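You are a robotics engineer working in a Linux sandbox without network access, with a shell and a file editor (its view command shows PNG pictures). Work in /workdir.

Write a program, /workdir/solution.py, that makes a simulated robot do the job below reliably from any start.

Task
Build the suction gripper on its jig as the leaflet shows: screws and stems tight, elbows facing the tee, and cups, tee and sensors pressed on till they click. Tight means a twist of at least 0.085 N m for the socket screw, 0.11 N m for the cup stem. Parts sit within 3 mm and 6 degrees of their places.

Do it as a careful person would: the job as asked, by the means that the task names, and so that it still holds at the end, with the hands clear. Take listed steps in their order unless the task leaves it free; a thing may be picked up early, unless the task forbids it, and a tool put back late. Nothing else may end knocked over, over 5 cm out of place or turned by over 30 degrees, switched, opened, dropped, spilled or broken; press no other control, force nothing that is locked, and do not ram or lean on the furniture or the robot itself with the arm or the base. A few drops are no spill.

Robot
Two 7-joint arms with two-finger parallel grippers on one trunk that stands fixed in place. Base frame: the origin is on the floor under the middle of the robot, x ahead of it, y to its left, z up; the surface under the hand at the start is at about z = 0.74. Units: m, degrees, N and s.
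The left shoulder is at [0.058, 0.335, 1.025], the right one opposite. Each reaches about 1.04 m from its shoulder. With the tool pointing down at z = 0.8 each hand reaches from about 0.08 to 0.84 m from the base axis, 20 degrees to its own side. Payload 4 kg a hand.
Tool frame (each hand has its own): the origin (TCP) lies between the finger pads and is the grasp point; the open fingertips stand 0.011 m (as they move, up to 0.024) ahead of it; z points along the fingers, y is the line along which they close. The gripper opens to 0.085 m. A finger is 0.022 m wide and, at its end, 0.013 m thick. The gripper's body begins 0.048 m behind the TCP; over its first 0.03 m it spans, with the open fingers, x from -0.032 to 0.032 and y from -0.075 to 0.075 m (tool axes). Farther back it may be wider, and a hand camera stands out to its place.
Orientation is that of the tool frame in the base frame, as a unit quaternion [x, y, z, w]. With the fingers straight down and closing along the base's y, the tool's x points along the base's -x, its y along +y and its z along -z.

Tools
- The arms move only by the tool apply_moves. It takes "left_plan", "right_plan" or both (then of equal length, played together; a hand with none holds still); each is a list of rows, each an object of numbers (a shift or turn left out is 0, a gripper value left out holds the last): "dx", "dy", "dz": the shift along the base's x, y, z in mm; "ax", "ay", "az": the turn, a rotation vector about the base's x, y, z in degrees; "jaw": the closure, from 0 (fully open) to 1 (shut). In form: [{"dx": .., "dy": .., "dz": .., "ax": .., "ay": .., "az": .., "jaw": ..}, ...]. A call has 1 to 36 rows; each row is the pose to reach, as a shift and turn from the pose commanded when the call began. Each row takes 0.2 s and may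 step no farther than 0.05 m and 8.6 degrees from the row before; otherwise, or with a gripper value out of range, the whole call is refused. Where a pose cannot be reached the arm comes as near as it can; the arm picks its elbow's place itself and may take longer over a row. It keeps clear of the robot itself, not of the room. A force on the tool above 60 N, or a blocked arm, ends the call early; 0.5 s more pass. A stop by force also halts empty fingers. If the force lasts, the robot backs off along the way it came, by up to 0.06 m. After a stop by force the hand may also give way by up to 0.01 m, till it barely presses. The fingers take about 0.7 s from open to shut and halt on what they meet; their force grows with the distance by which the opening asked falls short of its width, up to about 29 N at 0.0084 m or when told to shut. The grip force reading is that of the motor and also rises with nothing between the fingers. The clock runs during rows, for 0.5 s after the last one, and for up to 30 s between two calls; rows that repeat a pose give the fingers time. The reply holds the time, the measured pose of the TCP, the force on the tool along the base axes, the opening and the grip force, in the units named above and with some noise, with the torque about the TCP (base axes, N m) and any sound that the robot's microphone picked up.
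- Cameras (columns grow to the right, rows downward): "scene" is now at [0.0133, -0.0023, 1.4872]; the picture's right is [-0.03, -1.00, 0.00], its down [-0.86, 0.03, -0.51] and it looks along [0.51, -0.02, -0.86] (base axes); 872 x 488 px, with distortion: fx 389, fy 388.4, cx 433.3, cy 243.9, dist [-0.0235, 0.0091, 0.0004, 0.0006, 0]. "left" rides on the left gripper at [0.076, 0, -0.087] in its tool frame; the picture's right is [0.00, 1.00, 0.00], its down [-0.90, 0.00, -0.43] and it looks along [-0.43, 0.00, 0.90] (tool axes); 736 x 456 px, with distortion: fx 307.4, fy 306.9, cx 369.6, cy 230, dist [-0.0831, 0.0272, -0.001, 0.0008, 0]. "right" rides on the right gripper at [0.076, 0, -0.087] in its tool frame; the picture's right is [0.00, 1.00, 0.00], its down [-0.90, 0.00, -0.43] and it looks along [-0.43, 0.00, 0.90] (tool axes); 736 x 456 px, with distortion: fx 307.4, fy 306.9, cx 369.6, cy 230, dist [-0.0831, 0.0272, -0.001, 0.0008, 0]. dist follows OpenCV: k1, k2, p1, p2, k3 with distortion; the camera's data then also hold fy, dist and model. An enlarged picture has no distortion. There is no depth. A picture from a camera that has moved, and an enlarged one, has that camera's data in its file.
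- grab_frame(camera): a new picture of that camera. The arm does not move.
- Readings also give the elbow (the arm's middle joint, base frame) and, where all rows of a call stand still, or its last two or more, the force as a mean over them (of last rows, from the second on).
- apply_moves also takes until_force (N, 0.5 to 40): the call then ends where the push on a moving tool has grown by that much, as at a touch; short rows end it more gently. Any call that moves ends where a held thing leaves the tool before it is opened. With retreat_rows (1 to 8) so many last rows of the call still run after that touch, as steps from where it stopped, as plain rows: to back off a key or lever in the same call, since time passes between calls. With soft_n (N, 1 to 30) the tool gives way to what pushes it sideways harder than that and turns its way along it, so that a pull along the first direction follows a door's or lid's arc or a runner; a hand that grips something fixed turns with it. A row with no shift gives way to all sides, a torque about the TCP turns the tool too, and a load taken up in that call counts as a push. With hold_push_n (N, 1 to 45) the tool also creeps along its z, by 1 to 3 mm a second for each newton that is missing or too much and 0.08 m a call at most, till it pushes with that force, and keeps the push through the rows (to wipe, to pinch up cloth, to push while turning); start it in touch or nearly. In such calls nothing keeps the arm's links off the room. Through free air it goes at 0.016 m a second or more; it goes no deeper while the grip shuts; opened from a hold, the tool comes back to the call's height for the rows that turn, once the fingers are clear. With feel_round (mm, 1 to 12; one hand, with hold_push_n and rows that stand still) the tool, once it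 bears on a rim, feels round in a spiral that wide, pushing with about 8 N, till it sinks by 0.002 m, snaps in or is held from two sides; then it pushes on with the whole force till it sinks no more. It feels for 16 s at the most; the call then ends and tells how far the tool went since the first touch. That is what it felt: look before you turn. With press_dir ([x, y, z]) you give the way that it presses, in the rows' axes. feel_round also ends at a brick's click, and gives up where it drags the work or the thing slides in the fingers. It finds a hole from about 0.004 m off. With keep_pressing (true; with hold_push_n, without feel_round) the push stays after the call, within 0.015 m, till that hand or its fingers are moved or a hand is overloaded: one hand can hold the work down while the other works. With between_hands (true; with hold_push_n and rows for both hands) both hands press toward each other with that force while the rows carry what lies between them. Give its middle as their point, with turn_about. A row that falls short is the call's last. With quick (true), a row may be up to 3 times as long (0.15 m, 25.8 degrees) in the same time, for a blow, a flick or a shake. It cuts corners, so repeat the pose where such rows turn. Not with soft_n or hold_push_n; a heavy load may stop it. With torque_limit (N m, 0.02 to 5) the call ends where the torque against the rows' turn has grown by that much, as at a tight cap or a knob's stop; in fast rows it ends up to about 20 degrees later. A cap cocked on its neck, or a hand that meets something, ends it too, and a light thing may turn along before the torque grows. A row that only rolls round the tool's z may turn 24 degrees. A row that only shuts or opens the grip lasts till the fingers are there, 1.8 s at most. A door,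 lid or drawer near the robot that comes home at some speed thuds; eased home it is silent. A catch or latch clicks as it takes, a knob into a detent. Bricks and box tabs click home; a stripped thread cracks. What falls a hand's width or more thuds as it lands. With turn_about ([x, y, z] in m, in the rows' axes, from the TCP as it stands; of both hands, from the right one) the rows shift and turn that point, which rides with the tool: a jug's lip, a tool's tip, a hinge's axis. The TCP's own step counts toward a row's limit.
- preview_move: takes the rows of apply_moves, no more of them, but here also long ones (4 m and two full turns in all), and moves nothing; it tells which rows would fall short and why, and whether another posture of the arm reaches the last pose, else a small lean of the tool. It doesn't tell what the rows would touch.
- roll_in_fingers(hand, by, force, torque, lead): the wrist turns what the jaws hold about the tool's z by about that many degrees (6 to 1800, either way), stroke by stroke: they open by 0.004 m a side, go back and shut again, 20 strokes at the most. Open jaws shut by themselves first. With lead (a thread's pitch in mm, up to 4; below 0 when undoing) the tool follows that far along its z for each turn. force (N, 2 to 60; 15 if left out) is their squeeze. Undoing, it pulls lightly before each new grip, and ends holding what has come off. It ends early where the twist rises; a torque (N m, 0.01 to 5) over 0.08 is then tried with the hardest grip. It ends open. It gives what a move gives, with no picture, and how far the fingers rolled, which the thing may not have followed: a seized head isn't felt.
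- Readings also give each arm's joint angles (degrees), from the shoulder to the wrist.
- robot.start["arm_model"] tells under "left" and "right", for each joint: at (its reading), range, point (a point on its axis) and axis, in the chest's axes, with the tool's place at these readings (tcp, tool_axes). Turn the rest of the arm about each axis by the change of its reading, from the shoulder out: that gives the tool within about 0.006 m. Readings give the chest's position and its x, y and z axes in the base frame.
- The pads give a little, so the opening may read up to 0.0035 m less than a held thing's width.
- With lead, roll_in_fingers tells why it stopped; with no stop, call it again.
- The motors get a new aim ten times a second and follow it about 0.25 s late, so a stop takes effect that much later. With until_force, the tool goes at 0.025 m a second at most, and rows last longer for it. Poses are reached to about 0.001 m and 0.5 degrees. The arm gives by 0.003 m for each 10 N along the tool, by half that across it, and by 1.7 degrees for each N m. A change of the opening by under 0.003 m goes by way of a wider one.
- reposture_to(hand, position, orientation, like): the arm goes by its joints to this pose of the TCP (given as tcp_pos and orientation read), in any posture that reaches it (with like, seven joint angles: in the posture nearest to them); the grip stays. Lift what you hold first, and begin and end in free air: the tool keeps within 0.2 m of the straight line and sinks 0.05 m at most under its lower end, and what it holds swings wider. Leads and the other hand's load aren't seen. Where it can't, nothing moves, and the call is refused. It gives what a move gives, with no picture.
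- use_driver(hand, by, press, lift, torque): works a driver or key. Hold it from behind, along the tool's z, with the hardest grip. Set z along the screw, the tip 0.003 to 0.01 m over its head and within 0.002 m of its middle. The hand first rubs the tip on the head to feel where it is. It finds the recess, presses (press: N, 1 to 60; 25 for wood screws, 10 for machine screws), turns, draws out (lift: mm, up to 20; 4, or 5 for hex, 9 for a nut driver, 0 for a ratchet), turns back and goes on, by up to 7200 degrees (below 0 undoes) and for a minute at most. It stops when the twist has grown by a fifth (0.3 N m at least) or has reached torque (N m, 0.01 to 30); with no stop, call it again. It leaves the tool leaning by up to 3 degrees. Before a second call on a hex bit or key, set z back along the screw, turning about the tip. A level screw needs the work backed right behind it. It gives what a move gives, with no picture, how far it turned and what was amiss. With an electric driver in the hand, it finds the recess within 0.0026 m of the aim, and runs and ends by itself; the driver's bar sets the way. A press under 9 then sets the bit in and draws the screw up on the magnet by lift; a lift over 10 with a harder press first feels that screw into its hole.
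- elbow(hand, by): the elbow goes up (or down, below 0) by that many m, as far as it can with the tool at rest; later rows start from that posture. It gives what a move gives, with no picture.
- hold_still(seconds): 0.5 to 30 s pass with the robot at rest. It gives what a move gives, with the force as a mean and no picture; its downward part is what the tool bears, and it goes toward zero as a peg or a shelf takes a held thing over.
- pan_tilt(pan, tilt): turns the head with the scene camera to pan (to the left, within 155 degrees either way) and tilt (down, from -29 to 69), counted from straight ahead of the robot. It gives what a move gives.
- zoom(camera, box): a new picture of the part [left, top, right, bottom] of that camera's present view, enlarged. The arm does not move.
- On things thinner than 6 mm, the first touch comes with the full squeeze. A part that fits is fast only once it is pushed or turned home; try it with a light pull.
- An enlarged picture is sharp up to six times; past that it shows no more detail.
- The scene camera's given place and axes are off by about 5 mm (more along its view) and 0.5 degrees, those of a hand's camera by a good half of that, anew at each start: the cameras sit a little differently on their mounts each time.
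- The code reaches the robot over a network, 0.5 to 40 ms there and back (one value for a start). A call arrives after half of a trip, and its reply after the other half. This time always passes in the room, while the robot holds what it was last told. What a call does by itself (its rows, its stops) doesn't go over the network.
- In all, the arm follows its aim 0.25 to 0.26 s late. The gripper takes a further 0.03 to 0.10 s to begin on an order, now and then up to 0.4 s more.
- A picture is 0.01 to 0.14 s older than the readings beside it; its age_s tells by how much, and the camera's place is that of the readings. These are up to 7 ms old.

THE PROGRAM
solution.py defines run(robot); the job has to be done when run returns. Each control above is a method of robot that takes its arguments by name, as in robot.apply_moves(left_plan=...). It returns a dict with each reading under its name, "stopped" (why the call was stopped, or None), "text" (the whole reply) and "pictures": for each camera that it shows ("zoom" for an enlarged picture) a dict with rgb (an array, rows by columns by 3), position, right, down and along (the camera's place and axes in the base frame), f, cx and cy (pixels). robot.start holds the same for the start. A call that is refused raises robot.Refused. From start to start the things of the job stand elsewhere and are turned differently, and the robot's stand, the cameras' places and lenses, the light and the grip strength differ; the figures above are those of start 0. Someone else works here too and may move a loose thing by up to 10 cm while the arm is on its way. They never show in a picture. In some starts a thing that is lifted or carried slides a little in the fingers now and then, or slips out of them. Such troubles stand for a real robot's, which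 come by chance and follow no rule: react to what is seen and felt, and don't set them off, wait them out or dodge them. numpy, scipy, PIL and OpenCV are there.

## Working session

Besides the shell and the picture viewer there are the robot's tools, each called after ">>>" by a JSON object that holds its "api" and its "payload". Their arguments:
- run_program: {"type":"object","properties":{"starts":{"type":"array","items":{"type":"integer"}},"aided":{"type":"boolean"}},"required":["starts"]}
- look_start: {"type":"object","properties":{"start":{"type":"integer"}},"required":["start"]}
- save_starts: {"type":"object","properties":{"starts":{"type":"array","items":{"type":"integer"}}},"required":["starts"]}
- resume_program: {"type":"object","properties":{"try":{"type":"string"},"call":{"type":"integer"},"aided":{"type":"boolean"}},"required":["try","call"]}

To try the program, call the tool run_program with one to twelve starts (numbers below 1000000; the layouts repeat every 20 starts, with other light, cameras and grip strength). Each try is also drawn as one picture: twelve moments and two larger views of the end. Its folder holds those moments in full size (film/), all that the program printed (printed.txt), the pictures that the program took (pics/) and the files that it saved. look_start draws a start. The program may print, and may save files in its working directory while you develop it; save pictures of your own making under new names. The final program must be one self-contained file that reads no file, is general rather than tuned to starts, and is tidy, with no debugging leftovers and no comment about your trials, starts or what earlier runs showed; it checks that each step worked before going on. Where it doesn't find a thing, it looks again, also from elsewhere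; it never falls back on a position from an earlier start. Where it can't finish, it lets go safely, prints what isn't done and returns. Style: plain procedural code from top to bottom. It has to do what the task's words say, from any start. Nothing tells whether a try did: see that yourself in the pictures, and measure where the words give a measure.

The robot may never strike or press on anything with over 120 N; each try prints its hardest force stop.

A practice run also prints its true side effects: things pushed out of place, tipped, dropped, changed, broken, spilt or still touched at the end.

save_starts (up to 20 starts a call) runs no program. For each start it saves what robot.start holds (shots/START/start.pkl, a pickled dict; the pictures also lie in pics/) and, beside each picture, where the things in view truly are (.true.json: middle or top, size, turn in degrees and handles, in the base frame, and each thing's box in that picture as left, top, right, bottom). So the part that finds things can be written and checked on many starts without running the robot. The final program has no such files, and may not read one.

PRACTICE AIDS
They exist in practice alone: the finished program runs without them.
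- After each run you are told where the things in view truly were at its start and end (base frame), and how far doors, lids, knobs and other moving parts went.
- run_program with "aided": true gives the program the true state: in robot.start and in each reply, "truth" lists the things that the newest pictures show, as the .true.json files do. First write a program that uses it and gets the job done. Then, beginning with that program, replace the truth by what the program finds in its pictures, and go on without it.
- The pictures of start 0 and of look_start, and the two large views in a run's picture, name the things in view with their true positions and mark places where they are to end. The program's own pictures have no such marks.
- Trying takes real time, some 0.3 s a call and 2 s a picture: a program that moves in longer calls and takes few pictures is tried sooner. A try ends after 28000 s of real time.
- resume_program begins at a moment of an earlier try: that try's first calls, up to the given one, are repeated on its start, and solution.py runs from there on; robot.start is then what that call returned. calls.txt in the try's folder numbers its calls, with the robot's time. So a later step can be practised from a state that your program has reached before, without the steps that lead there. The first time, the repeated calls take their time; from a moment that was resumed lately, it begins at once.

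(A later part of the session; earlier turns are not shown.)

View /workdir/v/a.png

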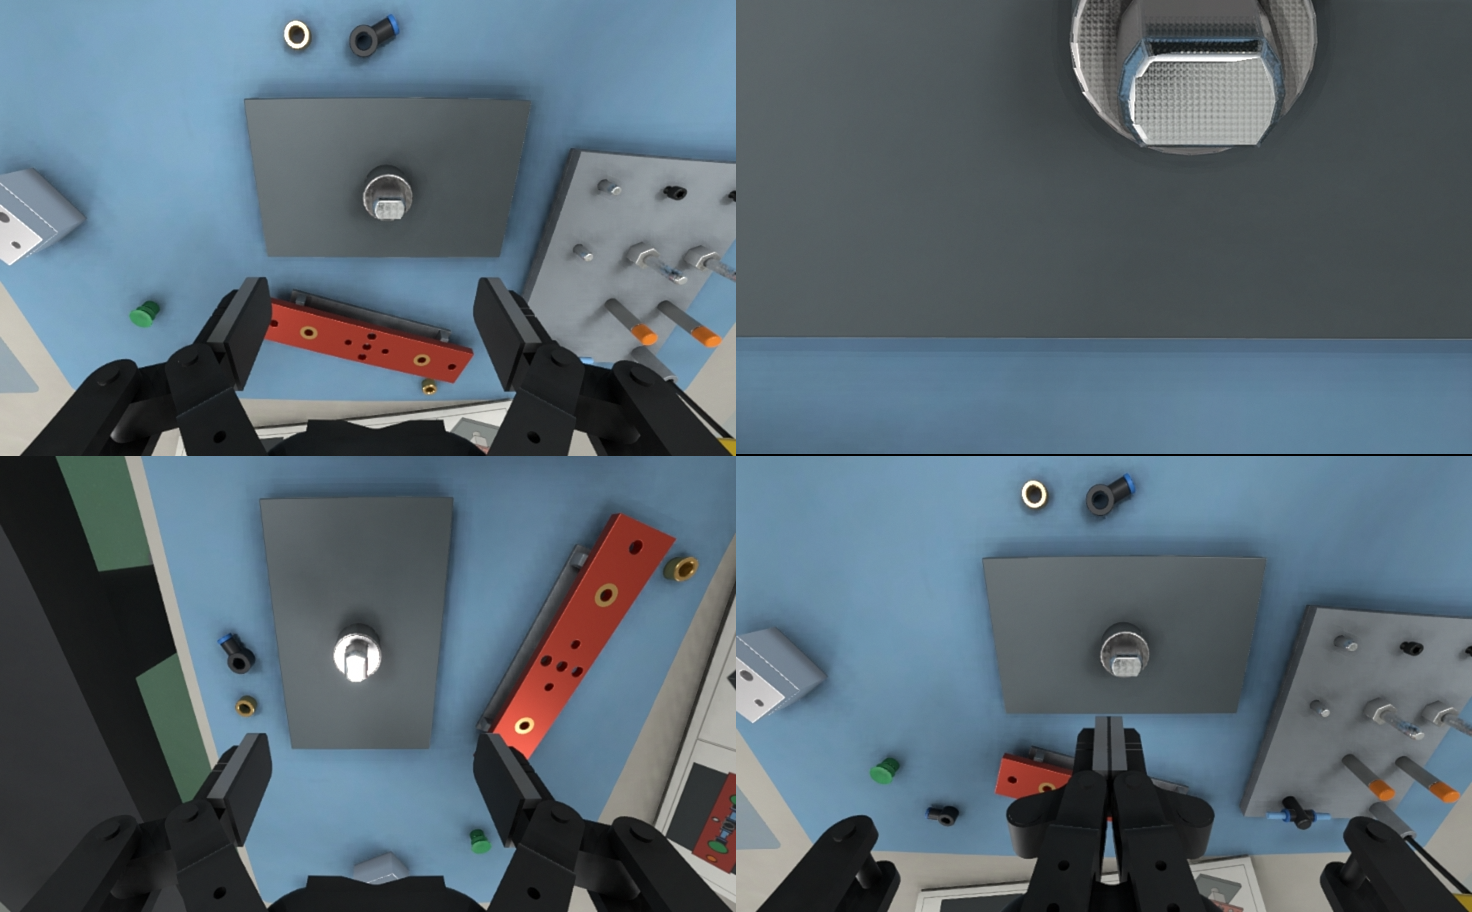

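```bash
cd /workdir; mkdir -p dev; cat > dev/base.py <<'EOF'
import numpy as np, pickle, time, os, cv2
from scipy.spatial.transform import Rotation as Rot
S={}
LOG=[]
def down(yaw,tilt=0):
    return Rot.from_euler('z',yaw,degrees=True)*Rot.from_euler('y',tilt,degrees=True)*Rot.from_quat([0,1,0,0])
def init(robot):
    S['robot']=robot; S['r']=robot.start
def call(name,**kw):
    r=getattr(S['robot'],name)(**kw)
    if 'left_tcp_pos' in r: S['r']=r
    return r
def pose(hand):
    r=S['r']; return np.array(r[hand+'_tcp_pos']),Rot.from_quat(r[hand+'_orientation'])
def go(hand,p,R=None,jaw=None,step=35,**kw):
    p0,R0=pose(hand)
    if R is None: R=R0
    d=(np.array(p)-p0)*1000; rv=np.degrees((R*R0.inv()).as_rotvec())
    n=int(max(np.linalg.norm(d)/step,np.linalg.norm(rv)/8))+1
    rows=[]
    for i in range(1,n+1):
        f=i/n
        row=dict(dx=d[0]*f,dy=d[1]*f,dz=d[2]*f,ax=rv[0]*f,ay=rv[1]*f,az=rv[2]*f)
        if jaw is not None: row['jaw']=jaw
        rows.append(row)
    return call('apply_moves',**{hand+'_plan':rows},**kw)
def brief(hand,tag=''):
    r=S['r']
    extra=[l for l in r['text'].split('\n') if not l.startswith(('left_','right_','chest','head','clock','left joints','right joints'))]
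    print(tag,r['clock'],r[hand+'_tcp_pos'],'rv',np.round(np.degrees((pose(hand)[1]*down(0).inv()).as_rotvec()),1),'F',r.get(hand+'_mean force',r[hand+'_wrist_force']),'T',r[hand+'_ft_torque'],'op',r[hand+'_opening'],r[hand+'_gripper_force'],r['stopped'] or '',*extra)
def snap(hand,tag,box=None):
    r=call('grab_frame',camera=hand) if box is None else call('zoom',camera=hand,box=[float(b) for b in box])
    pic=dict(list(r['pictures'].values())[0])
    LOG.append((tag,hand,{k:v for k,v in S['r'].items() if k!='pictures'},pic))
    return pic
def proj(pic,P):
    d=np.asarray(P,float)-pic['position']
    z=d@pic['along']; x=d@pic['right']/z; y=d@pic['down']/z
    if 'dist' in pic:
        k1,k2,p1,p2,k3=pic['dist']; r2=x*x+y*y; g=1+k1*r2+k2*r2*r2+k3*r2**3
        x,y=x*g+2*p1*x*y+p2*(r2+2*x*x),y*g+p1*(r2+2*y*y)+2*p2*x*y
    return np.stack([pic['f']*x+pic['cx'],pic.get('fy',pic['f'])*y+pic['cy']],-1)
def campic(hand):
    p,R=pose(hand); c=dict(S['robot'].start['pictures'][hand])
    c.update(position=p+R.apply([0.076,0,-0.087]),right=R.apply([0,1,0]),down=R.apply([-0.9024,0,-0.4308]),along=R.apply([-0.4308,0,0.9024]))
    return c
def zoomat(hand,tag,P,k):
    u,v=proj(campic(hand),P); w,h=368/k,228/k
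    u=np.clip(u,w,736-w); v=np.clip(v,h,456-h)
    return snap(hand,tag,[u-w,v-h,u+w,v+h])
def save():
    pickle.dump(LOG,open('log.pkl','wb'))
EOF
cat dev/base.py > solution.py; cat >> solution.py <<'EOF'
def run(robot):
    init(robot)
    rng=np.random.default_rng(0)
    B=np.array([0.561,0.036,0.764])
    for hand,other,park in (('left','right',[0.45,-0.35,1.0]),('right','left',[0.45,0.35,1.0])):
        go(other,park,down(0))
        for i,yaw in enumerate([0,0,0,0,-40,-80,-80,-40,0,0,40,80,80,40,0,0]):
            R=down(yaw)
            p=B+[0,0,rng.uniform(0.05,0.16)]+R.apply([rng.uniform(-0.04,0.0),rng.uniform(-0.03,0.03),0])
            p[0]=min(p[0],0.58)
            go(hand,p,R)
            brief(hand,i)
            snap(hand,'full')
            zoomat(hand,'zoom',B,3)
        go(hand,[0.45,0.35 if hand=='left' else -0.35,1.0],down(0))
    save()
EOF
```

```text
(no output)
```

>>> {"api": "run_program", "payload": {"starts": [0]}}

```text
start 0: the program ran to its end; ended at 58 s after 100 calls; force stops 0; side effects: none; picture: runs/004_start0/film.png
truly, at the start (base frame, m): head block middle [0.432, -0.237, 0.76], turned -149.0 degrees; cross bar middle [0.561, 0.036, 0.76], turned -108.0 degrees; dowel pin middle [0.408, 0.215, 0.757], turned -93.0 degrees; banjo elbow middle [0.314, 0.04, 0.746], turned 118.0 degrees; brass spacer middle [0.313, -0.008, 0.745], turned -120.0 degrees; dowel pin middle [0.463, 0.211, 0.757], turned -93.0 degrees; banjo elbow middle [0.601, -0.137, 0.746], turned -100.0 degrees; brass spacer middle [0.642, 0.105, 0.745], turned 146.0 degrees; socket screw middle [0.414, 0.322, 0.755], turned -93.0 degrees; socket screw middle [0.411, 0.269, 0.755], turned -93.0 degrees; cup stem middle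 [0.469, 0.319, 0.772], turned -93.0 degrees; cup stem middle [0.466, 0.265, 0.772], turned -93.0 degrees; suction cup middle [0.538, -0.176, 0.749], turned -25.0 degrees; suction cup middle [0.344, -0.277, 0.749], turned 108.0 degrees; plate sensor middle [0.524, 0.316, 0.773], turned -93.0 degrees; plate sensor middle [0.521, 0.262, 0.773], turned -93.0 degrees
truly, at the end (base frame, m): head block middle [0.432, -0.237, 0.76], turned -149.0 degrees; cross bar middle [0.561, 0.036, 0.76], turned -108.0 degrees; dowel pin middle [0.408, 0.215, 0.757], turned -93.0 degrees; banjo elbow middle [0.314, 0.04, 0.746], turned 118.0 degrees; brass spacer middle [0.313, -0.008, 0.745], turned -120.0 degrees; dowel pin middle [0.463, 0.211, 0.757], turned -93.0 degrees; banjo elbow middle [0.601, -0.137, 0.746], turned -100.0 degrees; brass spacer middle [0.642, 0.105, 0.745], turned 146.0 degrees; socket screw middle [0.414, 0.322, 0.755], turned -93.0 degrees; socket screw middle [0.411, 0.269, 0.755], turned -93.0 degrees; cup stem middle [0.469, 0.319, 0.772], turned -93.0 degrees; cup stem middle [0.466, 0.265, 0.772], turned -93.0 degrees; suction cup middle [0.538, -0.176, 0.749], turned -25.0 degrees; suction cup middle [0.344, -0.277, 0.749], turned 108.0 degrees; plate sensor middle [0.524, 0.316, 0.773], turned -93.0 degrees; plate sensor middle [0.521, 0.262, 0.773], turned -93.0 degrees
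.0, 0.0, 0.04] op 0.0853 0.1 
12 20.4 [0.535, 0.0457, 0.8676] rv [ 0.1 -0.1 79.7] F [0.3, -0.3, -0.3] T [0.03, 0.02, 0.04] op 0.0853 0.1 
13 21.9 [0.5802, 0.0382, 0.8531] rv [ 0.   0.1 39.8] F [0.2, 0.1, 0.1] T [0.01, 0.0, -0.03] op 0.0853 0.1 
14 23.5 [0.5815, 0.0284, 0.8794] rv [-0.2  0.2  0.5] F [-0.9, 0.5, -0.2] T [-0.02, -0.02, -0.03] op 0.0853 0.2 
15 24.5 [0.5793, 0.0447, 0.9139] rv [0.2 0.  0. ] F [0.4, 0.0, -0.2] T [-0.01, 0.0, -0.02] op 0.0853 0.0 
0 31.9 [0.567, 0.0514, 0.8255] rv [ 0.1 -0.2  0. ] F [-0.1, -0.3, -0.7] T [0.01, -0.01, 0.0] op 0.0852 0.0 
1 33.6 [0.5648, 0.0092, 0.8398] rv [-0.1  0.3  0.1] F [-0.3, 0.3, 0.3] T [-0.02, 0.02, 0.01] op 0.0852 0.1 
2 35.2 [0.5802, 0.0316, 0.8499] rv [ 0.   0.2 -0.1] F [0.1, -0.4, 0.3] T [0.01, -0.01, 0.01] op 0.0852 0.1 
3 36.9 [0.5822, 0.0127, 0.9029] rv [ 0.3 -0.1  0. ] F [-0.3, 0.0, 0.3] T [0.02, 0.0, 0.03] op 0.0852 0.0 
4 38.7 [0.5684, -0.005, 0.8572] rv [ -0.4   0.1 -40.1] F [-0.3, -0.4, -0.2] T [0.0, 0.01, -0.01] op 0.0852 0.0 
5 40.3 [0.5759, 0.0104, 0.8775] rv [ -0.1  -0.1 -80.5] F [0.3, -0.2, 0.3] T [0.01, -0.01, -0.01] op 0.0852 0.1 
6 41.4 [0.5542, 0.0329, 0.8356] rv [  0.4  -0.2 -79.6] F [0.0, 0.7, 0.3] T [0.0, 0.01, 0.0] op 0.0852 0.0 
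7 43.0 [0.5814, 0.0455, 0.825] rv [ -0.2   0.2 -39.8] F [0.4, -0.4, 0.6] T [0.01, -0.03, 0.03] op 0.0852 0.0 
8 44.7 [0.5617, 0.0366, 0.8636] rv [ 0.1 -0.2 -0.2] F [0.9, 0.6, 0.4] T [-0.01, 0.02, 0.03] op 0.0852 0.0 
9 45.5 [0.5754, 0.0642, 0.8607] rv [-0.1  0.2  0.3] F [0.4, -0.6, -0.1] T [0.01, 0.0, -0.02] op 0.0852 0.0 
10 47.0 [0.5684, 0.0622, 0.9183] rv [ 0.1  0.1 40. ] F [-0.2, -0.5, 0.4] T [0.01, 0.01, -0.02] op 0.0852 0.0 
11 49.3 [0.5531, 0.0582, 0.8845] rv [ 0.1  0.  67.6] F [0.2, -0.2, -1.0] T [0.02, 0.0, -0.01] op 0.0852 0.0  right hand out of reach, approached as far as the arm can: row 5 (row 5: joint 7 at its end (1 is at the shoulder); short by 0.007 m and 6.0 degrees)
12 50.1 [0.5542, 0.0581, 0.8826] rv [ 0.1  0.  67.6] F [0.0, 0.3, 0.2] T [-0.03, 0.02, -0.01] op 0.0852 0.1  right hand out of reach, approached as far as the arm can: row 1 (row 1: joint 7 at its end (1 is at the shoulder); short by 0.012 m and 6.0 degrees)
13 51.5 [0.5781, 0.0672, 0.9148] rv [-0.5 -0.2 40. ] F [0.5, -0.2, -0.4] T [0.02, 0.0, -0.03] op 0.0852 0.0 
14 53.2 [0.5636, 0.0108, 0.9174] rv [ 0.3 -0.2 -0.1] F [0.3, -0.3, 0.3] T [-0.02, 0.01, 0.02] op 0.0852 0.0 
15 54.3 [0.5612, 0.063, 0.9083] rv [0.1 0.3 0. ] F [-0.9, 1.5, 0.1] T [-0.03, 0.0, -0.01] op 0.0852 0.1
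```

```bash
cd /workdir; cat > dev/mont.py <<'EOF'
import sys, numpy as np, cv2
from PIL import Image
def mont(ims,out,cols=2,scale=1.0):
    ims=[np.array(Image.open(i).convert('RGB')) if isinstance(i,str) else i for i in ims]
    if scale!=1: ims=[cv2.resize(i,None,fx=scale,fy=scale,interpolation=cv2.INTER_AREA) for i in ims]
    H=max(i.shape[0] for i in ims); W=max(i.shape[1] for i in ims)
    ims=[np.pad(i,((0,H-i.shape[0]+2),(0,W-i.shape[1]+2),(0,0))) for i in ims]
    while len(ims)%cols: ims.append(np.zeros_like(ims[0]))
    Image.fromarray(np.vstack([np.hstack(ims[k:k+cols]) for k in range(0,len(ims),cols)])).save(out)
if __name__=='__main__':
    mont(sys.argv[4:],sys.argv[1],int(sys.argv[2]),float(sys.argv[3]))
EOF
cat > dev/an1.py <<'EOF'
import pickle,numpy as np,sys
sys.path.insert(0,'dev')
from mont import mont
from scipy.spatial.transform import Rotation as Rot
L=pickle.load(open('runs/004_start0/log.pkl','rb'))
for tag,hand,r,pic in L:
    if tag!='full': continue
    R=Rot.from_quat(r[hand+'_orientation']); p=np.array(r[hand+'_tcp_pos'])
    C=np.stack([pic['right'],pic['down'],pic['along']],1)
    C0=np.array([[0,1,0],[-0.9024,0,-0.4308],[-0.4308,0,0.9024]]).T
    print(hand,np.round(R.inv().apply(pic['position']-p)*1000,1),np.round(np.degrees((R.inv()*Rot.from_matrix(C@C0.T)).as_rotvec()),2))
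mont([L[i][3]['rgb'] for i in (0,1,10,11)],'v/a.png')
EOF
python3 dev/an1.py
```

```text
left [ 75.6   1.2 -85.7] [0.01 0.12 0.  ]
left [ 78.   -0.2 -87.6] [-0.07  0.09 -0.04]
left [ 76.7   0.4 -86.3] [0.05 0.03 0.14]
left [ 76.9  -0.  -87.2] [ 0.03  0.09 -0.02]
left [ 76.6   1.5 -86.4] [ 0.12  0.08 -0.  ]
left [ 77.6   0.3 -87.4] [-0.14 -0.03  0.18]
left [ 77.   -0.3 -88.1] [ 0.02 -0.05  0.08]
left [ 77.6  -0.6 -85.3] [0.01 0.16 0.03]
left [ 75.5  -0.1 -87.5] [ 0.13 -0.1  -0.07]
left [ 77.9   0.4 -86.7] [-0.08  0.16 -0.01]
left [ 76.2   0.7 -88.6] [ 0.04 -0.04 -0.07]
left [ 75.7   0.4 -87.5] [ 0.05  0.07 -0.01]
left [ 76.3   1.7 -87.9] [ 0.05 -0.02  0.09]
left [ 77.4   1.9 -87.4] [ 0.    0.02 -0.09]
left [ 77.3   1.4 -88.7] [-0.08  0.03  0.04]
left [ 78.1  -1.2 -86.4] [-0.  -0.  -0.1]
right [ 77.5   0.1 -87.2] [-0.01  0.14 -0.09]
right [ 77.    1.2 -86.6] [-0.05  0.07 -0.03]
right [ 75.5   0.6 -86.3] [-0.05 -0.04  0.02]
right [ 77.8  -1.  -86.9] [-0.05  0.1  -0.  ]
right [ 77.5   0.3 -86.2] [-0.08 -0.04  0.14]
right [ 77.1   0.6 -87.1] [ 0.13  0.07 -0.18]
right [ 76.2  -0.8 -86.7] [0.01 0.1  0.03]
right [ 78.2  -0.6 -86.8] [-0.08  0.02  0.1 ]
right [ 75.3   1.  -86.6] [-0.06  0.15 -0.08]
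right [ 77.1   0.2 -86.9] [-0.02  0.16 -0.01]
right [ 77.9   1.  -87.4] [ 0.08 -0.04  0.12]
right [ 76.1   0.7 -85.2] [ 0.08 -0.   -0.07]
right [ 77.5   1.  -86.7] [ 0.04  0.12 -0.18]
right [ 75.5   1.3 -87.4] [-0.1   0.02  0.09]
right [ 77.5  -0.6 -85.9] [ 0.06  0.01 -0.02]
right [ 76.4  -0.6 -86.7] [ 0.04  0.11 -0.09]
```

View /workdir/v/a.png

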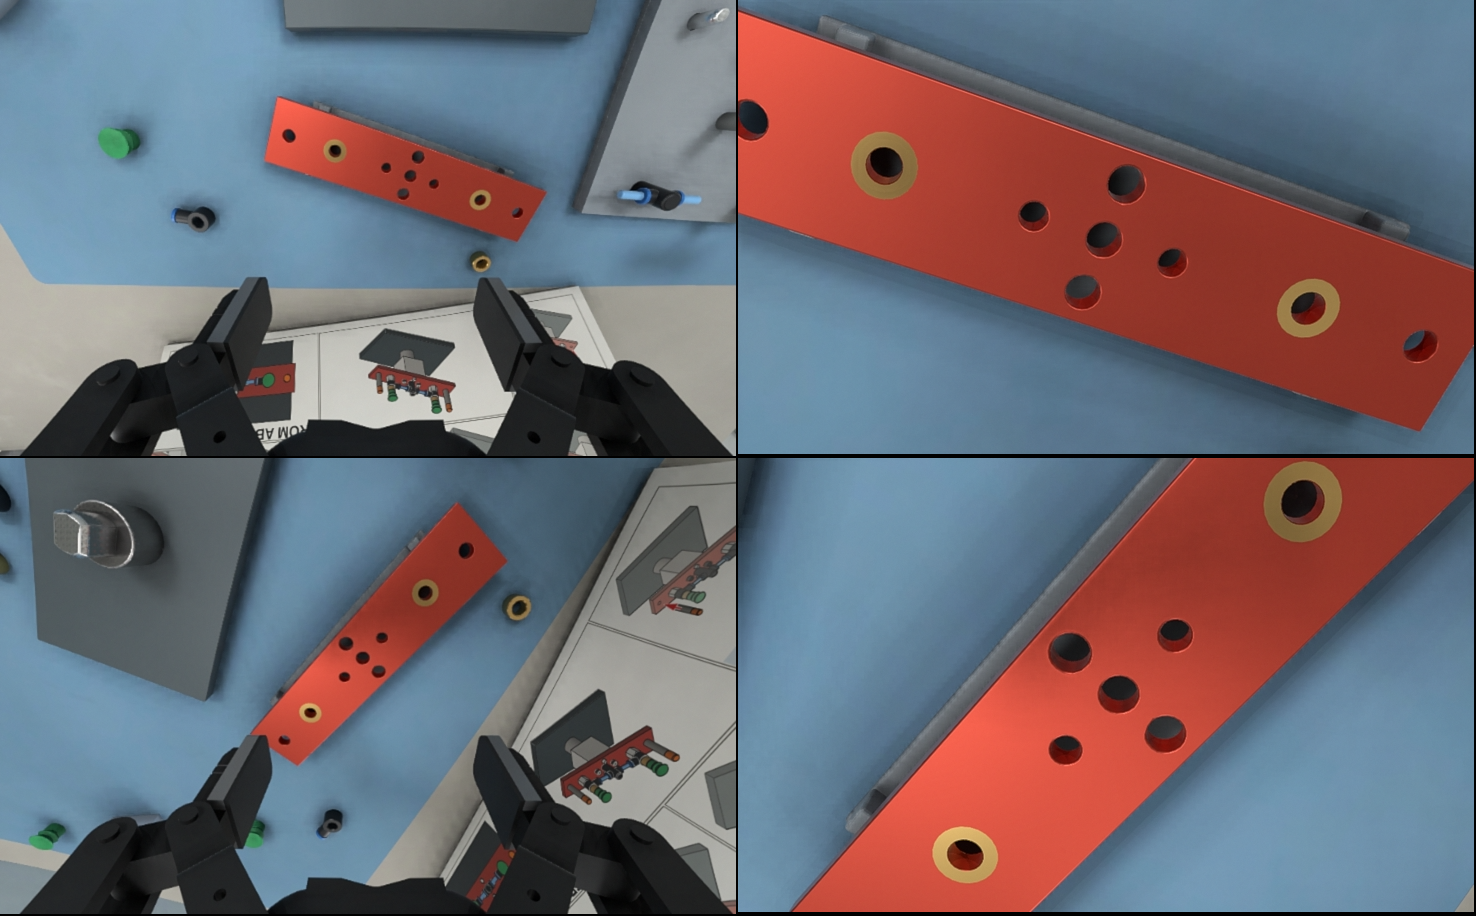

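```bash
cd /workdir; cat > dev/an2.py <<'EOF'
import pickle,numpy as np,sys,cv2
sys.path.insert(0,'dev')
from base import *
from mont import mont
from scipy.optimize import least_squares
L=pickle.load(open('runs/004_start0/log.pkl','rb'))
def rect(pic,c,z,half,res):
    n=int(2*half/res); g=(np.arange(n)-(n-1)/2)*res
    X,Y=np.meshgrid(c[0]+g,c[1]+g)
    uv=proj(pic,np.stack([X,Y,np.full_like(X,z)],-1)).astype(np.float32)
    return cv2.remap(pic['rgb'],uv[...,0],uv[...,1],cv2.INTER_CUBIC),g
a=np.radians(-108); B=np.array([0.561,0.036]); ax=np.array([np.cos(a),np.sin(a)])
obs=[]
for i,(tag,hand,r,pic) in enumerate(L):
    for k,s in enumerate((-0.055,0.055)):
        c=B+ax*s
        im,g=rect(pic,c,0.764,0.016,0.0001)
        f=im.astype(float)
        m=((f[...,1]>0.62*f[...,0])&(f[...,1]>100)&(f[...,0]>=f[...,2]-2)&(f[...,0]>=f[...,1]-2)).astype(np.uint8)
        cs,_=cv2.findContours(m,cv2.RETR_EXTERNAL,cv2.CHAIN_APPROX_NONE)
        if not cs: continue
        cc=max(cs,key=cv2.contourArea)
        if len(cc)<50: continue
        (x,y),(w,h),_=cv2.fitEllipse(cc)
        if abs(w-h)>6 or abs(w-160)>12 or abs(cv2.contourArea(cc)/(np.pi*w*h/4)-1)>0.01: continue
        P=np.array([c[0]+g[0]+x*0.0001,c[1]+g[0]+y*0.0001,0.764])
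        obs.append((i,k,proj(pic,P)))
C0=np.array([[0,1,0],[-0.9024,0,-0.4308],[-0.4308,0,0.9024]]).T
for hand in ('left','right'):
  for tagsel in ('zoom','full'):
    O=[o for o in obs if L[o[0]][1]==hand and L[o[0]][0]==tagsel]
    for model in 'AB':
        def res(x):
            out=[]
            for i,k,uv in O:
                tag,h,r,pic=L[i]; q=dict(pic)
                if model=='A':
                    C=np.stack([pic['right'],pic['down'],pic['along']],1); p=pic['position']; Rt=C@C0.T
                else:
                    Rt=Rot.from_quat(r[h+'_orientation']).as_matrix(); p=np.array(r[h+'_tcp_pos'])+Rt@[0.076,0,-0.087]
                p=p+Rt@x[:3]; C=Rt@Rot.from_rotvec(x[3:6]).as_matrix()@C0
                q.update(position=p,right=C[:,0],down=C[:,1],along=C[:,2])
                P=x[6+3*k:9+3*k]
                out.append((proj(q,P)-uv)/pic['f']*np.linalg.norm(P-p)*1000)
            out.append([x[2]*100,0])
            return np.concatenate(out)
        x0=np.r_[np.zeros(6),B-0.055*ax,0.764,B+0.055*ax,0.764]
        s=least_squares(res,x0,x_scale=1e-3)
        print(hand,tagsel,model,len(O),'rms mm',np.round(np.sqrt(np.mean(s.fun**2)),3),'t',np.round(s.x[:3]*1000,2),'r',np.round(np.degrees(s.x[3:6]),2),np.round(s.x[6:]*1000,1),np.linalg.norm(s.x[6:9]-s.x[9:]).round(5))
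EOF
python3 dev/an2.py
```

```text
left zoom A 24 rms mm 0.561 t [ 5.23 -3.09  1.11] r [-0.18 -0.69 -0.76] [577.4  89.3 758.1 543.7 -16.5 756.8] 0.11108
left zoom B 24 rms mm 0.634 t [ 5.35 -2.12 -3.04] r [-0.05 -0.54 -0.24] [579.   89.1 760.2 543.7 -16.9 760.7] 0.11168
left full A 15 rms mm 0.467 t [ 1.33 -3.06  0.99] r [-0.34 -0.11 -0.67] [577.4  88.5 761.7 544.4 -14.9 760.7] 0.1086
left full B 15 rms mm 0.613 t [ 4.6  -2.4  -2.95] r [-0.04 -0.48 -0.97] [577.5  89.2 763.  544.8 -16.3 761.8] 0.11047
right zoom A 24 rms mm 0.643 t [ 2.03 -2.49 -1.83] r [-0.62 -0.39 -0.36] [578.   89.  764.7 543.8 -15.  763.8] 0.10953
right zoom B 24 rms mm 0.608 t [ 2.73  1.08 -5.96] r [ 0.16 -0.5   0.51] [580.5  88.6 766.9 544.  -15.6 768.3] 0.11047
right full A 10 rms mm 0.684 t [ 3.61 -1.95 -1.31] r [-0.49 -0.85 -0.25] [-3663.9   668.6  5187.    543.7   -15.2   763.3] 6.14331
right full B 10 rms mm 0.441 t [ 5.98  0.48 -1.33] r [-0.33 -1.25  1.51] [-5436.4 10374.5  1448.5   542.2   -15.9   762.4] 12.00732
```

```bash
cd /workdir; python3 - <<'EOF'
import re
s=open('dev/an2.py').read()
s=s.replace("for hand in ('left','right'):\n  for tagsel","""
rng=np.random.default_rng(0); B3=np.array([0.561,0.036,0.764]); CMD={}; idx=0
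for hand in ('left','right'):
    prev=None
    for i,yaw in enumerate([0,0,0,0,-40,-80,-80,-40,0,0,40,80,80,40,0,0]):
        R=down(yaw)
        p=B3+[0,0,rng.uniform(0.05,0.16)]+R.apply([rng.uniform(-0.04,0.0),rng.uniform(-0.03,0.03),0]); p[0]=min(p[0],0.58)
        r=L[idx][2]; mp=np.array(r[hand+'_tcp_pos']); mR=Rot.from_quat(r[hand+'_orientation'])
        if prev is None: cp,cR=mp,mR
        else: cp=cp+p-prev[0]; cR=R*prev[1].inv()*cR
        prev=(mp,mR); CMD[idx]=CMD[idx+1]=(cp,cR); 
        pic=L[idx][3]
        print(hand,i,np.round((mp-cp)*1000,1),np.round((pic['position']-cR.apply([0.076,0,-0.087])-cp)*1000,1),np.round(np.degrees((mR*cR.inv()).as_rotvec()),2))
        idx+=2
obs=[o for o in obs if o[0]<32+22]
for hand in ('left','right'):
  for tagsel""")
s=s.replace("'AB'","'ABC'").replace("                else:\n","                elif model=='C':\n                    Rt=CMD[i][1].as_matrix(); p=CMD[i][0]+Rt@[0.076,0,-0.087]\n                else:\n")
open('dev/an3.py','w').write(s)
EOF
python3 dev/an3.py
```

```text
left 0 [0. 0. 0.] [ 0.4  1.2 -1.3] [0. 0. 0.]
left 1 [-0.1  1.1 -0. ] [-2.3  1.1  0.4] [-0.11 -0.11  0.  ]
left 2 [-1.   0.6  0.8] [-1.9  1.  -0.1] [-0.11 -0.11  0.11]
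left 3 [-2.1 -1.3  1.6] [-3.3 -1.5  1.4] [-0.11 -0.23  0.23]
left 4 [-1.3 -0.1 -0.1] [-1.1  1.3 -0.8] [ 0.09 -0.22 -0.01]
left 5 [ 6.2 -3.1 25.3] [-11.9  -6.7  25.5] [-0.06 -0.07 13.91]
left 6 [36.2 15.9 34.2] [ 1.6 11.2 35.2] [-2.000e-02  1.000e-02  2.625e+01]
left 7 [37.1 16.6 36.7] [ 7.6 -3.5 34.7] [-0.11 -0.25 26.26]
left 8 [34.4 16.6 34.6] [ 27.3 -17.   35.4] [ 0.12  0.19 26.15]
left 9 [37.3 15.4 36.3] [ 27.6 -17.2  36. ] [-0.28  0.07 26.03]
left 10 [35.7 14.9 33.3] [ 50.5 -15.3  34.6] [ 0.19 -0.13 25.91]
left 11 [35.8 16.  34.5] [66.9  2.8 34.9] [ 0.09 -0.16 26.18]
left 12 [34.7 16.9 34.7] [64.   3.  35.1] [ 0.36 -0.19 25.88]
left 13 [34.9 16.2 34.4] [ 47.5 -13.4  34.4] [ 0.2  -0.21 25.65]
left 14 [36.4 15.1 34.5] [ 27.6 -16.5  36.1] [-2.000e-01  1.000e-02  2.611e+01]
left 15 [35.7 16.4 36.4] [ 25.8 -18.   35.6] [-0.08 -0.14 26.11]
right 0 [0. 0. 0.] [-1.5  0.1  0.2] [0. 0. 0.]
right 1 [-1.1 -0.3 -0.5] [-1.6  0.9 -0.4] [-0.11  0.34  0.11]
right 2 [-0.9 -1.7 -1.6] [ 0.4 -0.9 -1.5] [-0.11  0.57  0.  ]
right 3 [ 1.3  1.8 -0.3] [0.1 0.5 0.2] [0.23 0.46 0.  ]
right 4 [-0.1  0.3 -1.6] [-0.3  1.3 -1.8] [ 0.19  0.43 -0.14]
right 5 [-0.3  0.5 -1.9] [ 1.3  1.4 -1.4] [ 0.26  0.19 -0.64]
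right 6 [ 0.5  1.1 -2.3] [-0.2  0.6 -2.1] [ 0.37 -0.2  -0.25]
right 7 [ 1.9  0.5 -2.9] [ 0.5  1.1 -2.4] [ 0.27  0.38 -0.02]
right 8 [ 0.8  1.1 -1.7] [ 1.9  2.3 -1.8] [ 0.08  0.24 -0.25]
right 9 [ 0.  -0.4 -1.8] [-0.4 -0.3 -1.3] [-0.03  0.47  0.09]
right 10 [ 0.8  0.1 -1.9] [-0.5 -0.1 -0.8] [-0.26  0.48  0.08]
right 11 [ 6.5  0.7 13.9] [-9.5  6.1 12.7] [ -0.4    0.33 -12.35]
right 12 [10.4 10.2 36.9] [-22.9  15.4  37.1] [ -0.34   0.36 -24.78]
right 13 [ 9.2  8.1 35.2] [-17.1  30.2  35.9] [-3.90e-01 -2.00e-02 -2.48e+01]
right 14 [10.5 12.  36.5] [ 2.2 43.5 35.8] [  0.05   0.31 -24.91]
right 15 [ 9.9 11.6 35.8] [ 3.2 42.9 36.3] [-1.000e-02  5.200e-01 -2.491e+01]
left zoom A 24 rms mm 0.561 t [ 5.23 -3.09  1.11] r [-0.18 -0.69 -0.76] [577.4  89.3 758.1 543.7 -16.5 756.8] 0.11108
left zoom B 24 rms mm 0.634 t [ 5.35 -2.12 -3.04] r [-0.05 -0.54 -0.24] [579.   89.1 760.2 543.7 -16.9 760.7] 0.11168
left zoom C 24 rms mm 16.793 t [-50.27   2.65  13.26] r [  3.55  11.5  -18.69] [554.5  78.3 746.8 540.1  10.9 817. ] 0.09835
left full A 15 rms mm 0.467 t [ 1.33 -3.06  0.99] r [-0.34 -0.11 -0.67] [577.4  88.5 761.7 544.4 -14.9 760.7] 0.1086
left full B 15 rms mm 0.613 t [ 4.6  -2.4  -2.95] r [-0.04 -0.48 -0.97] [577.5  89.2 763.  544.8 -16.3 761.8] 0.11047
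left full C 15 rms mm 13.77 t [-68.32  -3.38  23.29] r [-9.96 16.18 88.91] [554.9  25.9 823.3 517.6  50.4 816.1] 0.04522
right zoom A 18 rms mm 0.668 t [ 3.28 -1.08 -0.25] r [-0.26 -0.8   0.1 ] [578.6  88.7 763.1 543.2 -15.  763.1] 0.10959
right zoom B 18 rms mm 0.468 t [ 4.46  1.11 -1.16] r [ 0.1  -0.76  0.74] [580.1  88.9 761.9 543.2 -15.8 762.5] 0.111
right zoom C 18 rms mm 0.816 t [ 4.15 -4.96  0.28] r [-1.08 -0.28 -0.95] [577.4  89.  762.6 543.6 -15.9 762.8] 0.11022
right full A 8 rms mm 0.681 t [ 4.18 -2.32 -0.27] r [-0.46 -1.07 -0.33] [ 1581.4 -2713.2  1296.8   543.5   -15.3   763.4] 2.93948
right full B 8 rms mm 0.247 t [ 4.65 -1.79  0.42] r [-0.74 -0.81  0.93] [2169.4  364.9 2668.2  542.5  -15.9  760.9] 2.53573
right full C 8 rms mm 0.832 t [ 3.31 -6.26 -0.68] r [-1.29  0.   -1.16] [-3914.  -4575.   1274.5   543.5   -16.5   762.8] 6.39623
```

```bash
cd /workdir; cat dev/base.py > solution.py; cat >> solution.py <<'EOF'
def view(hand,tag,P,yaw,dist,k,tilt=0,off=0.0):
    R=down(yaw,tilt)
    along=R.apply([-0.4308,0,0.9024])
    cam=np.array(P)-along*dist+R.apply([off,0,0])
    go(hand,cam-R.apply([0.076,0,-0.087]),R)
    if S['r']['stopped']: brief(hand,tag)
    zoomat(hand,tag,P,k)
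def run(robot):
    init(robot)
    go('right',[0.45,-0.3,1.0],down(0))
    view('left','tray',[0.48,0.265,0.76],0,0.30,2)
    view('left','tray',[0.48,0.265,0.76],90,0.30,2)
    for t,P,k in (('key',[0.578,0.313,0.81],2.6),('tee',[0.574,0.205,0.77],5),('sensor',[0.521,0.262,0.773],6),('stem',[0.466,0.265,0.772],6),('screw',[0.411,0.269,0.755],6),('dowel',[0.408,0.215,0.757],6)):
        view('left',t,P,0,0.27,k,tilt=-35)
    view('left','jig',[0.415,0.053,0.77],0,0.25,5,tilt=-40)
    view('left','jig',[0.415,0.053,0.77],70,0.25,5,tilt=-40)
    view('left','jig',[0.415,0.053,0.77],0,0.25,1.8,tilt=25)
    view('left','rest',[0.561,0.036,0.755],0,0.25,2,tilt=-40)
    go('left',[0.45,0.3,1.0],down(0))
    for t,P,k in (('block',[0.432,-0.237,0.76],4),('cup',[0.538,-0.176,0.749],6),('elbow',[0.601,-0.137,0.746],6)):
        view('right',t,P,0,0.2,k,tilt=-40)
        view('right',t,P,0,0.2,k,tilt=20)
    view('right','leaf',[0.72,0.0,0.79],0,0.27,2.5,tilt=-25)
    go('right',[0.53,0.03,0.87],down(0))
    for d in ([1,0,0],[1,0,0],[1,0,0],[-1,0,0],[-1,0,0],[0,1,0],[0,1,0],[0,-1,0],[0,-1,0],[0,0,-10],[0,0,-10],[0,0,10],[0,0,10],[0.3,0,0],[0,0.3,0],[0,0,0],[0,0,0]):
        r=call('apply_moves',right_plan=[dict(dx=d[0],dy=d[1],dz=d[2])])
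        pic=snap('right','small',[245,160,490,312])
        print(d,r['right_tcp_pos'],pic['position'])
    save()
EOF
```

```text
(no output)
```

>>> {"api": "run_program", "payload": {"starts": [0]}}

```text
start 0: the program ran to its end; ended at 64 s after 75 calls; force stops 0; side effects: none; picture: runs/005_start0/film.png
truly, at the start (base frame, m): head block middle [0.432, -0.237, 0.76], turned -149.0 degrees; cross bar middle [0.561, 0.036, 0.76], turned -108.0 degrees; dowel pin middle [0.408, 0.215, 0.757], turned -93.0 degrees; banjo elbow middle [0.314, 0.04, 0.746], turned 118.0 degrees; brass spacer middle [0.313, -0.008, 0.745], turned -120.0 degrees; dowel pin middle [0.463, 0.211, 0.757], turned -93.0 degrees; banjo elbow middle [0.601, -0.137, 0.746], turned -100.0 degrees; brass spacer middle [0.642, 0.105, 0.745], turned 146.0 degrees; socket screw middle [0.414, 0.322, 0.755], turned -93.0 degrees; socket screw middle [0.411, 0.269, 0.755], turned -93.0 degrees; cup stem middle [0.469, 0.319, 0.772], turned -93.0 degrees; cup stem middle [0.466, 0.265, 0.772], turned -93.0 degrees; suction cup middle [0.538, -0.176, 0.749], turned -25.0 degrees; suction cup middle [0.344, -0.277, 0.749], turned 108.0 degrees; plate sensor middle [0.524, 0.316, 0.773], turned -93.0 degrees; plate sensor middle [0.521, 0.262, 0.773], turned -93.0 degrees
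truly, at the end (base frame, m): head block middle [0.432, -0.237, 0.76], turned -149.0 degrees; cross bar middle [0.561, 0.036, 0.76], turned -108.0 degrees; dowel pin middle [0.408, 0.215, 0.757], turned -93.0 degrees; banjo elbow middle [0.314, 0.04, 0.746], turned 118.0 degrees; brass spacer middle [0.313, -0.008, 0.745], turned -120.0 degrees; dowel pin middle [0.463, 0.211, 0.757], turned -93.0 degrees; banjo elbow middle [0.601, -0.137, 0.746], turned -100.0 degrees; brass spacer middle [0.642, 0.105, 0.745], turned 146.0 degrees; socket screw middle [0.414, 0.322, 0.755], turned -93.0 degrees; socket screw middle [0.411, 0.269, 0.755], turned -93.0 degrees; cup stem middle [0.469, 0.319, 0.772], turned -93.0 degrees; cup stem middle [0.466, 0.265, 0.772], turned -93.0 degrees; suction cup middle [0.538, -0.176, 0.749], turned -25.0 degrees; suction cup middle [0.344, -0.277, 0.749], turned 108.0 degrees; plate sensor middle [0.524, 0.316, 0.773], turned -93.0 degrees; plate sensor middle [0.521, 0.262, 0.773], turned -93.0 degrees
[1, 0, 0] [0.5292, 0.0297, 0.8703] [0.4535 0.0295 0.9569]
[1, 0, 0] [0.5307, 0.0303, 0.87] [0.4528 0.0305 0.957 ]
[1, 0, 0] [0.532, 0.0303, 0.8706] [0.4548 0.0315 0.9569]
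[-1, 0, 0] [0.5307, 0.0301, 0.871] [0.4529 0.0302 0.9559]
[-1, 0, 0] [0.5308, 0.03, 0.8691] [0.4527 0.0294 0.9564]
[0, 1, 0] [0.5298, 0.0315, 0.8697] [0.4524 0.032  0.9563]
[0, 1, 0] [0.5279, 0.031, 0.8702] [0.4511 0.0329 0.9567]
[0, -1, 0] [0.5281, 0.0316, 0.8704] [0.4517 0.0313 0.9565]
[0, -1, 0] [0.5281, 0.0302, 0.8701] [0.4519 0.0296 0.9568]
[0, 0, -10] [0.5275, 0.0313, 0.8603] [0.452  0.0305 0.9478]
[0, 0, -10] [0.5278, 0.03, 0.8502] [0.4517 0.0299 0.9359]
[0, 0, 10] [0.5287, 0.0313, 0.8598] [0.4515 0.03   0.9464]
[0, 0, 10] [0.5287, 0.0316, 0.8695] [0.4516 0.0305 0.9559]
[0.3, 0, 0] [0.5288, 0.0315, 0.8697] [0.4517 0.0305 0.9561]
[0, 0.3, 0] [0.5287, 0.0315, 0.8696] [0.4516 0.0305 0.956 ]
[0, 0, 0] [0.5287, 0.0315, 0.8696] [0.4516 0.0305 0.956 ]
[0, 0, 0] [0.5287, 0.0315, 0.8696] [0.4516 0.0305 0.956 ]
```

```bash
cd /workdir; cat > dev/show.py <<'EOF'
import pickle,sys,glob
sys.path.insert(0,'/workdir/dev')
from mont import mont
run=sorted(glob.glob('/workdir/runs/*'))[-1] if sys.argv[1]=='-' else glob.glob('/workdir/runs/'+sys.argv[1]+'*')[0]
L=pickle.load(open(run+'/log.pkl','rb'))
idx=eval('['+sys.argv[2]+']')
print([(i,l[0]) for i,l in enumerate(L) if i in idx], len(L))
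mont([L[i][3]['rgb'] for i in idx],sys.argv[3] if len(sys.argv)>3 else '/workdir/v/a.png',int(sys.argv[4]) if len(sys.argv)>4 else 2,float(sys.argv[5]) if len(sys.argv)>5 else 1)
EOF
python3 dev/show.py - '*range(0,6)' v/a.png; python3 dev/show.py - '*range(6,12)' v/b.png; python3 dev/show.py - '*range(12,20)' v/c.png
```

```text
[(0, 'tray'), (1, 'tray'), (2, 'key'), (3, 'tee'), (4, 'sensor'), (5, 'stem')] 36
[(6, 'screw'), (7, 'dowel'), (8, 'jig'), (9, 'jig'), (10, 'jig'), (11, 'rest')] 36
[(12, 'block'), (13, 'block'), (14, 'cup'), (15, 'cup'), (16, 'elbow'), (17, 'elbow'), (18, 'leaf'), (19, 'small')] 36
```

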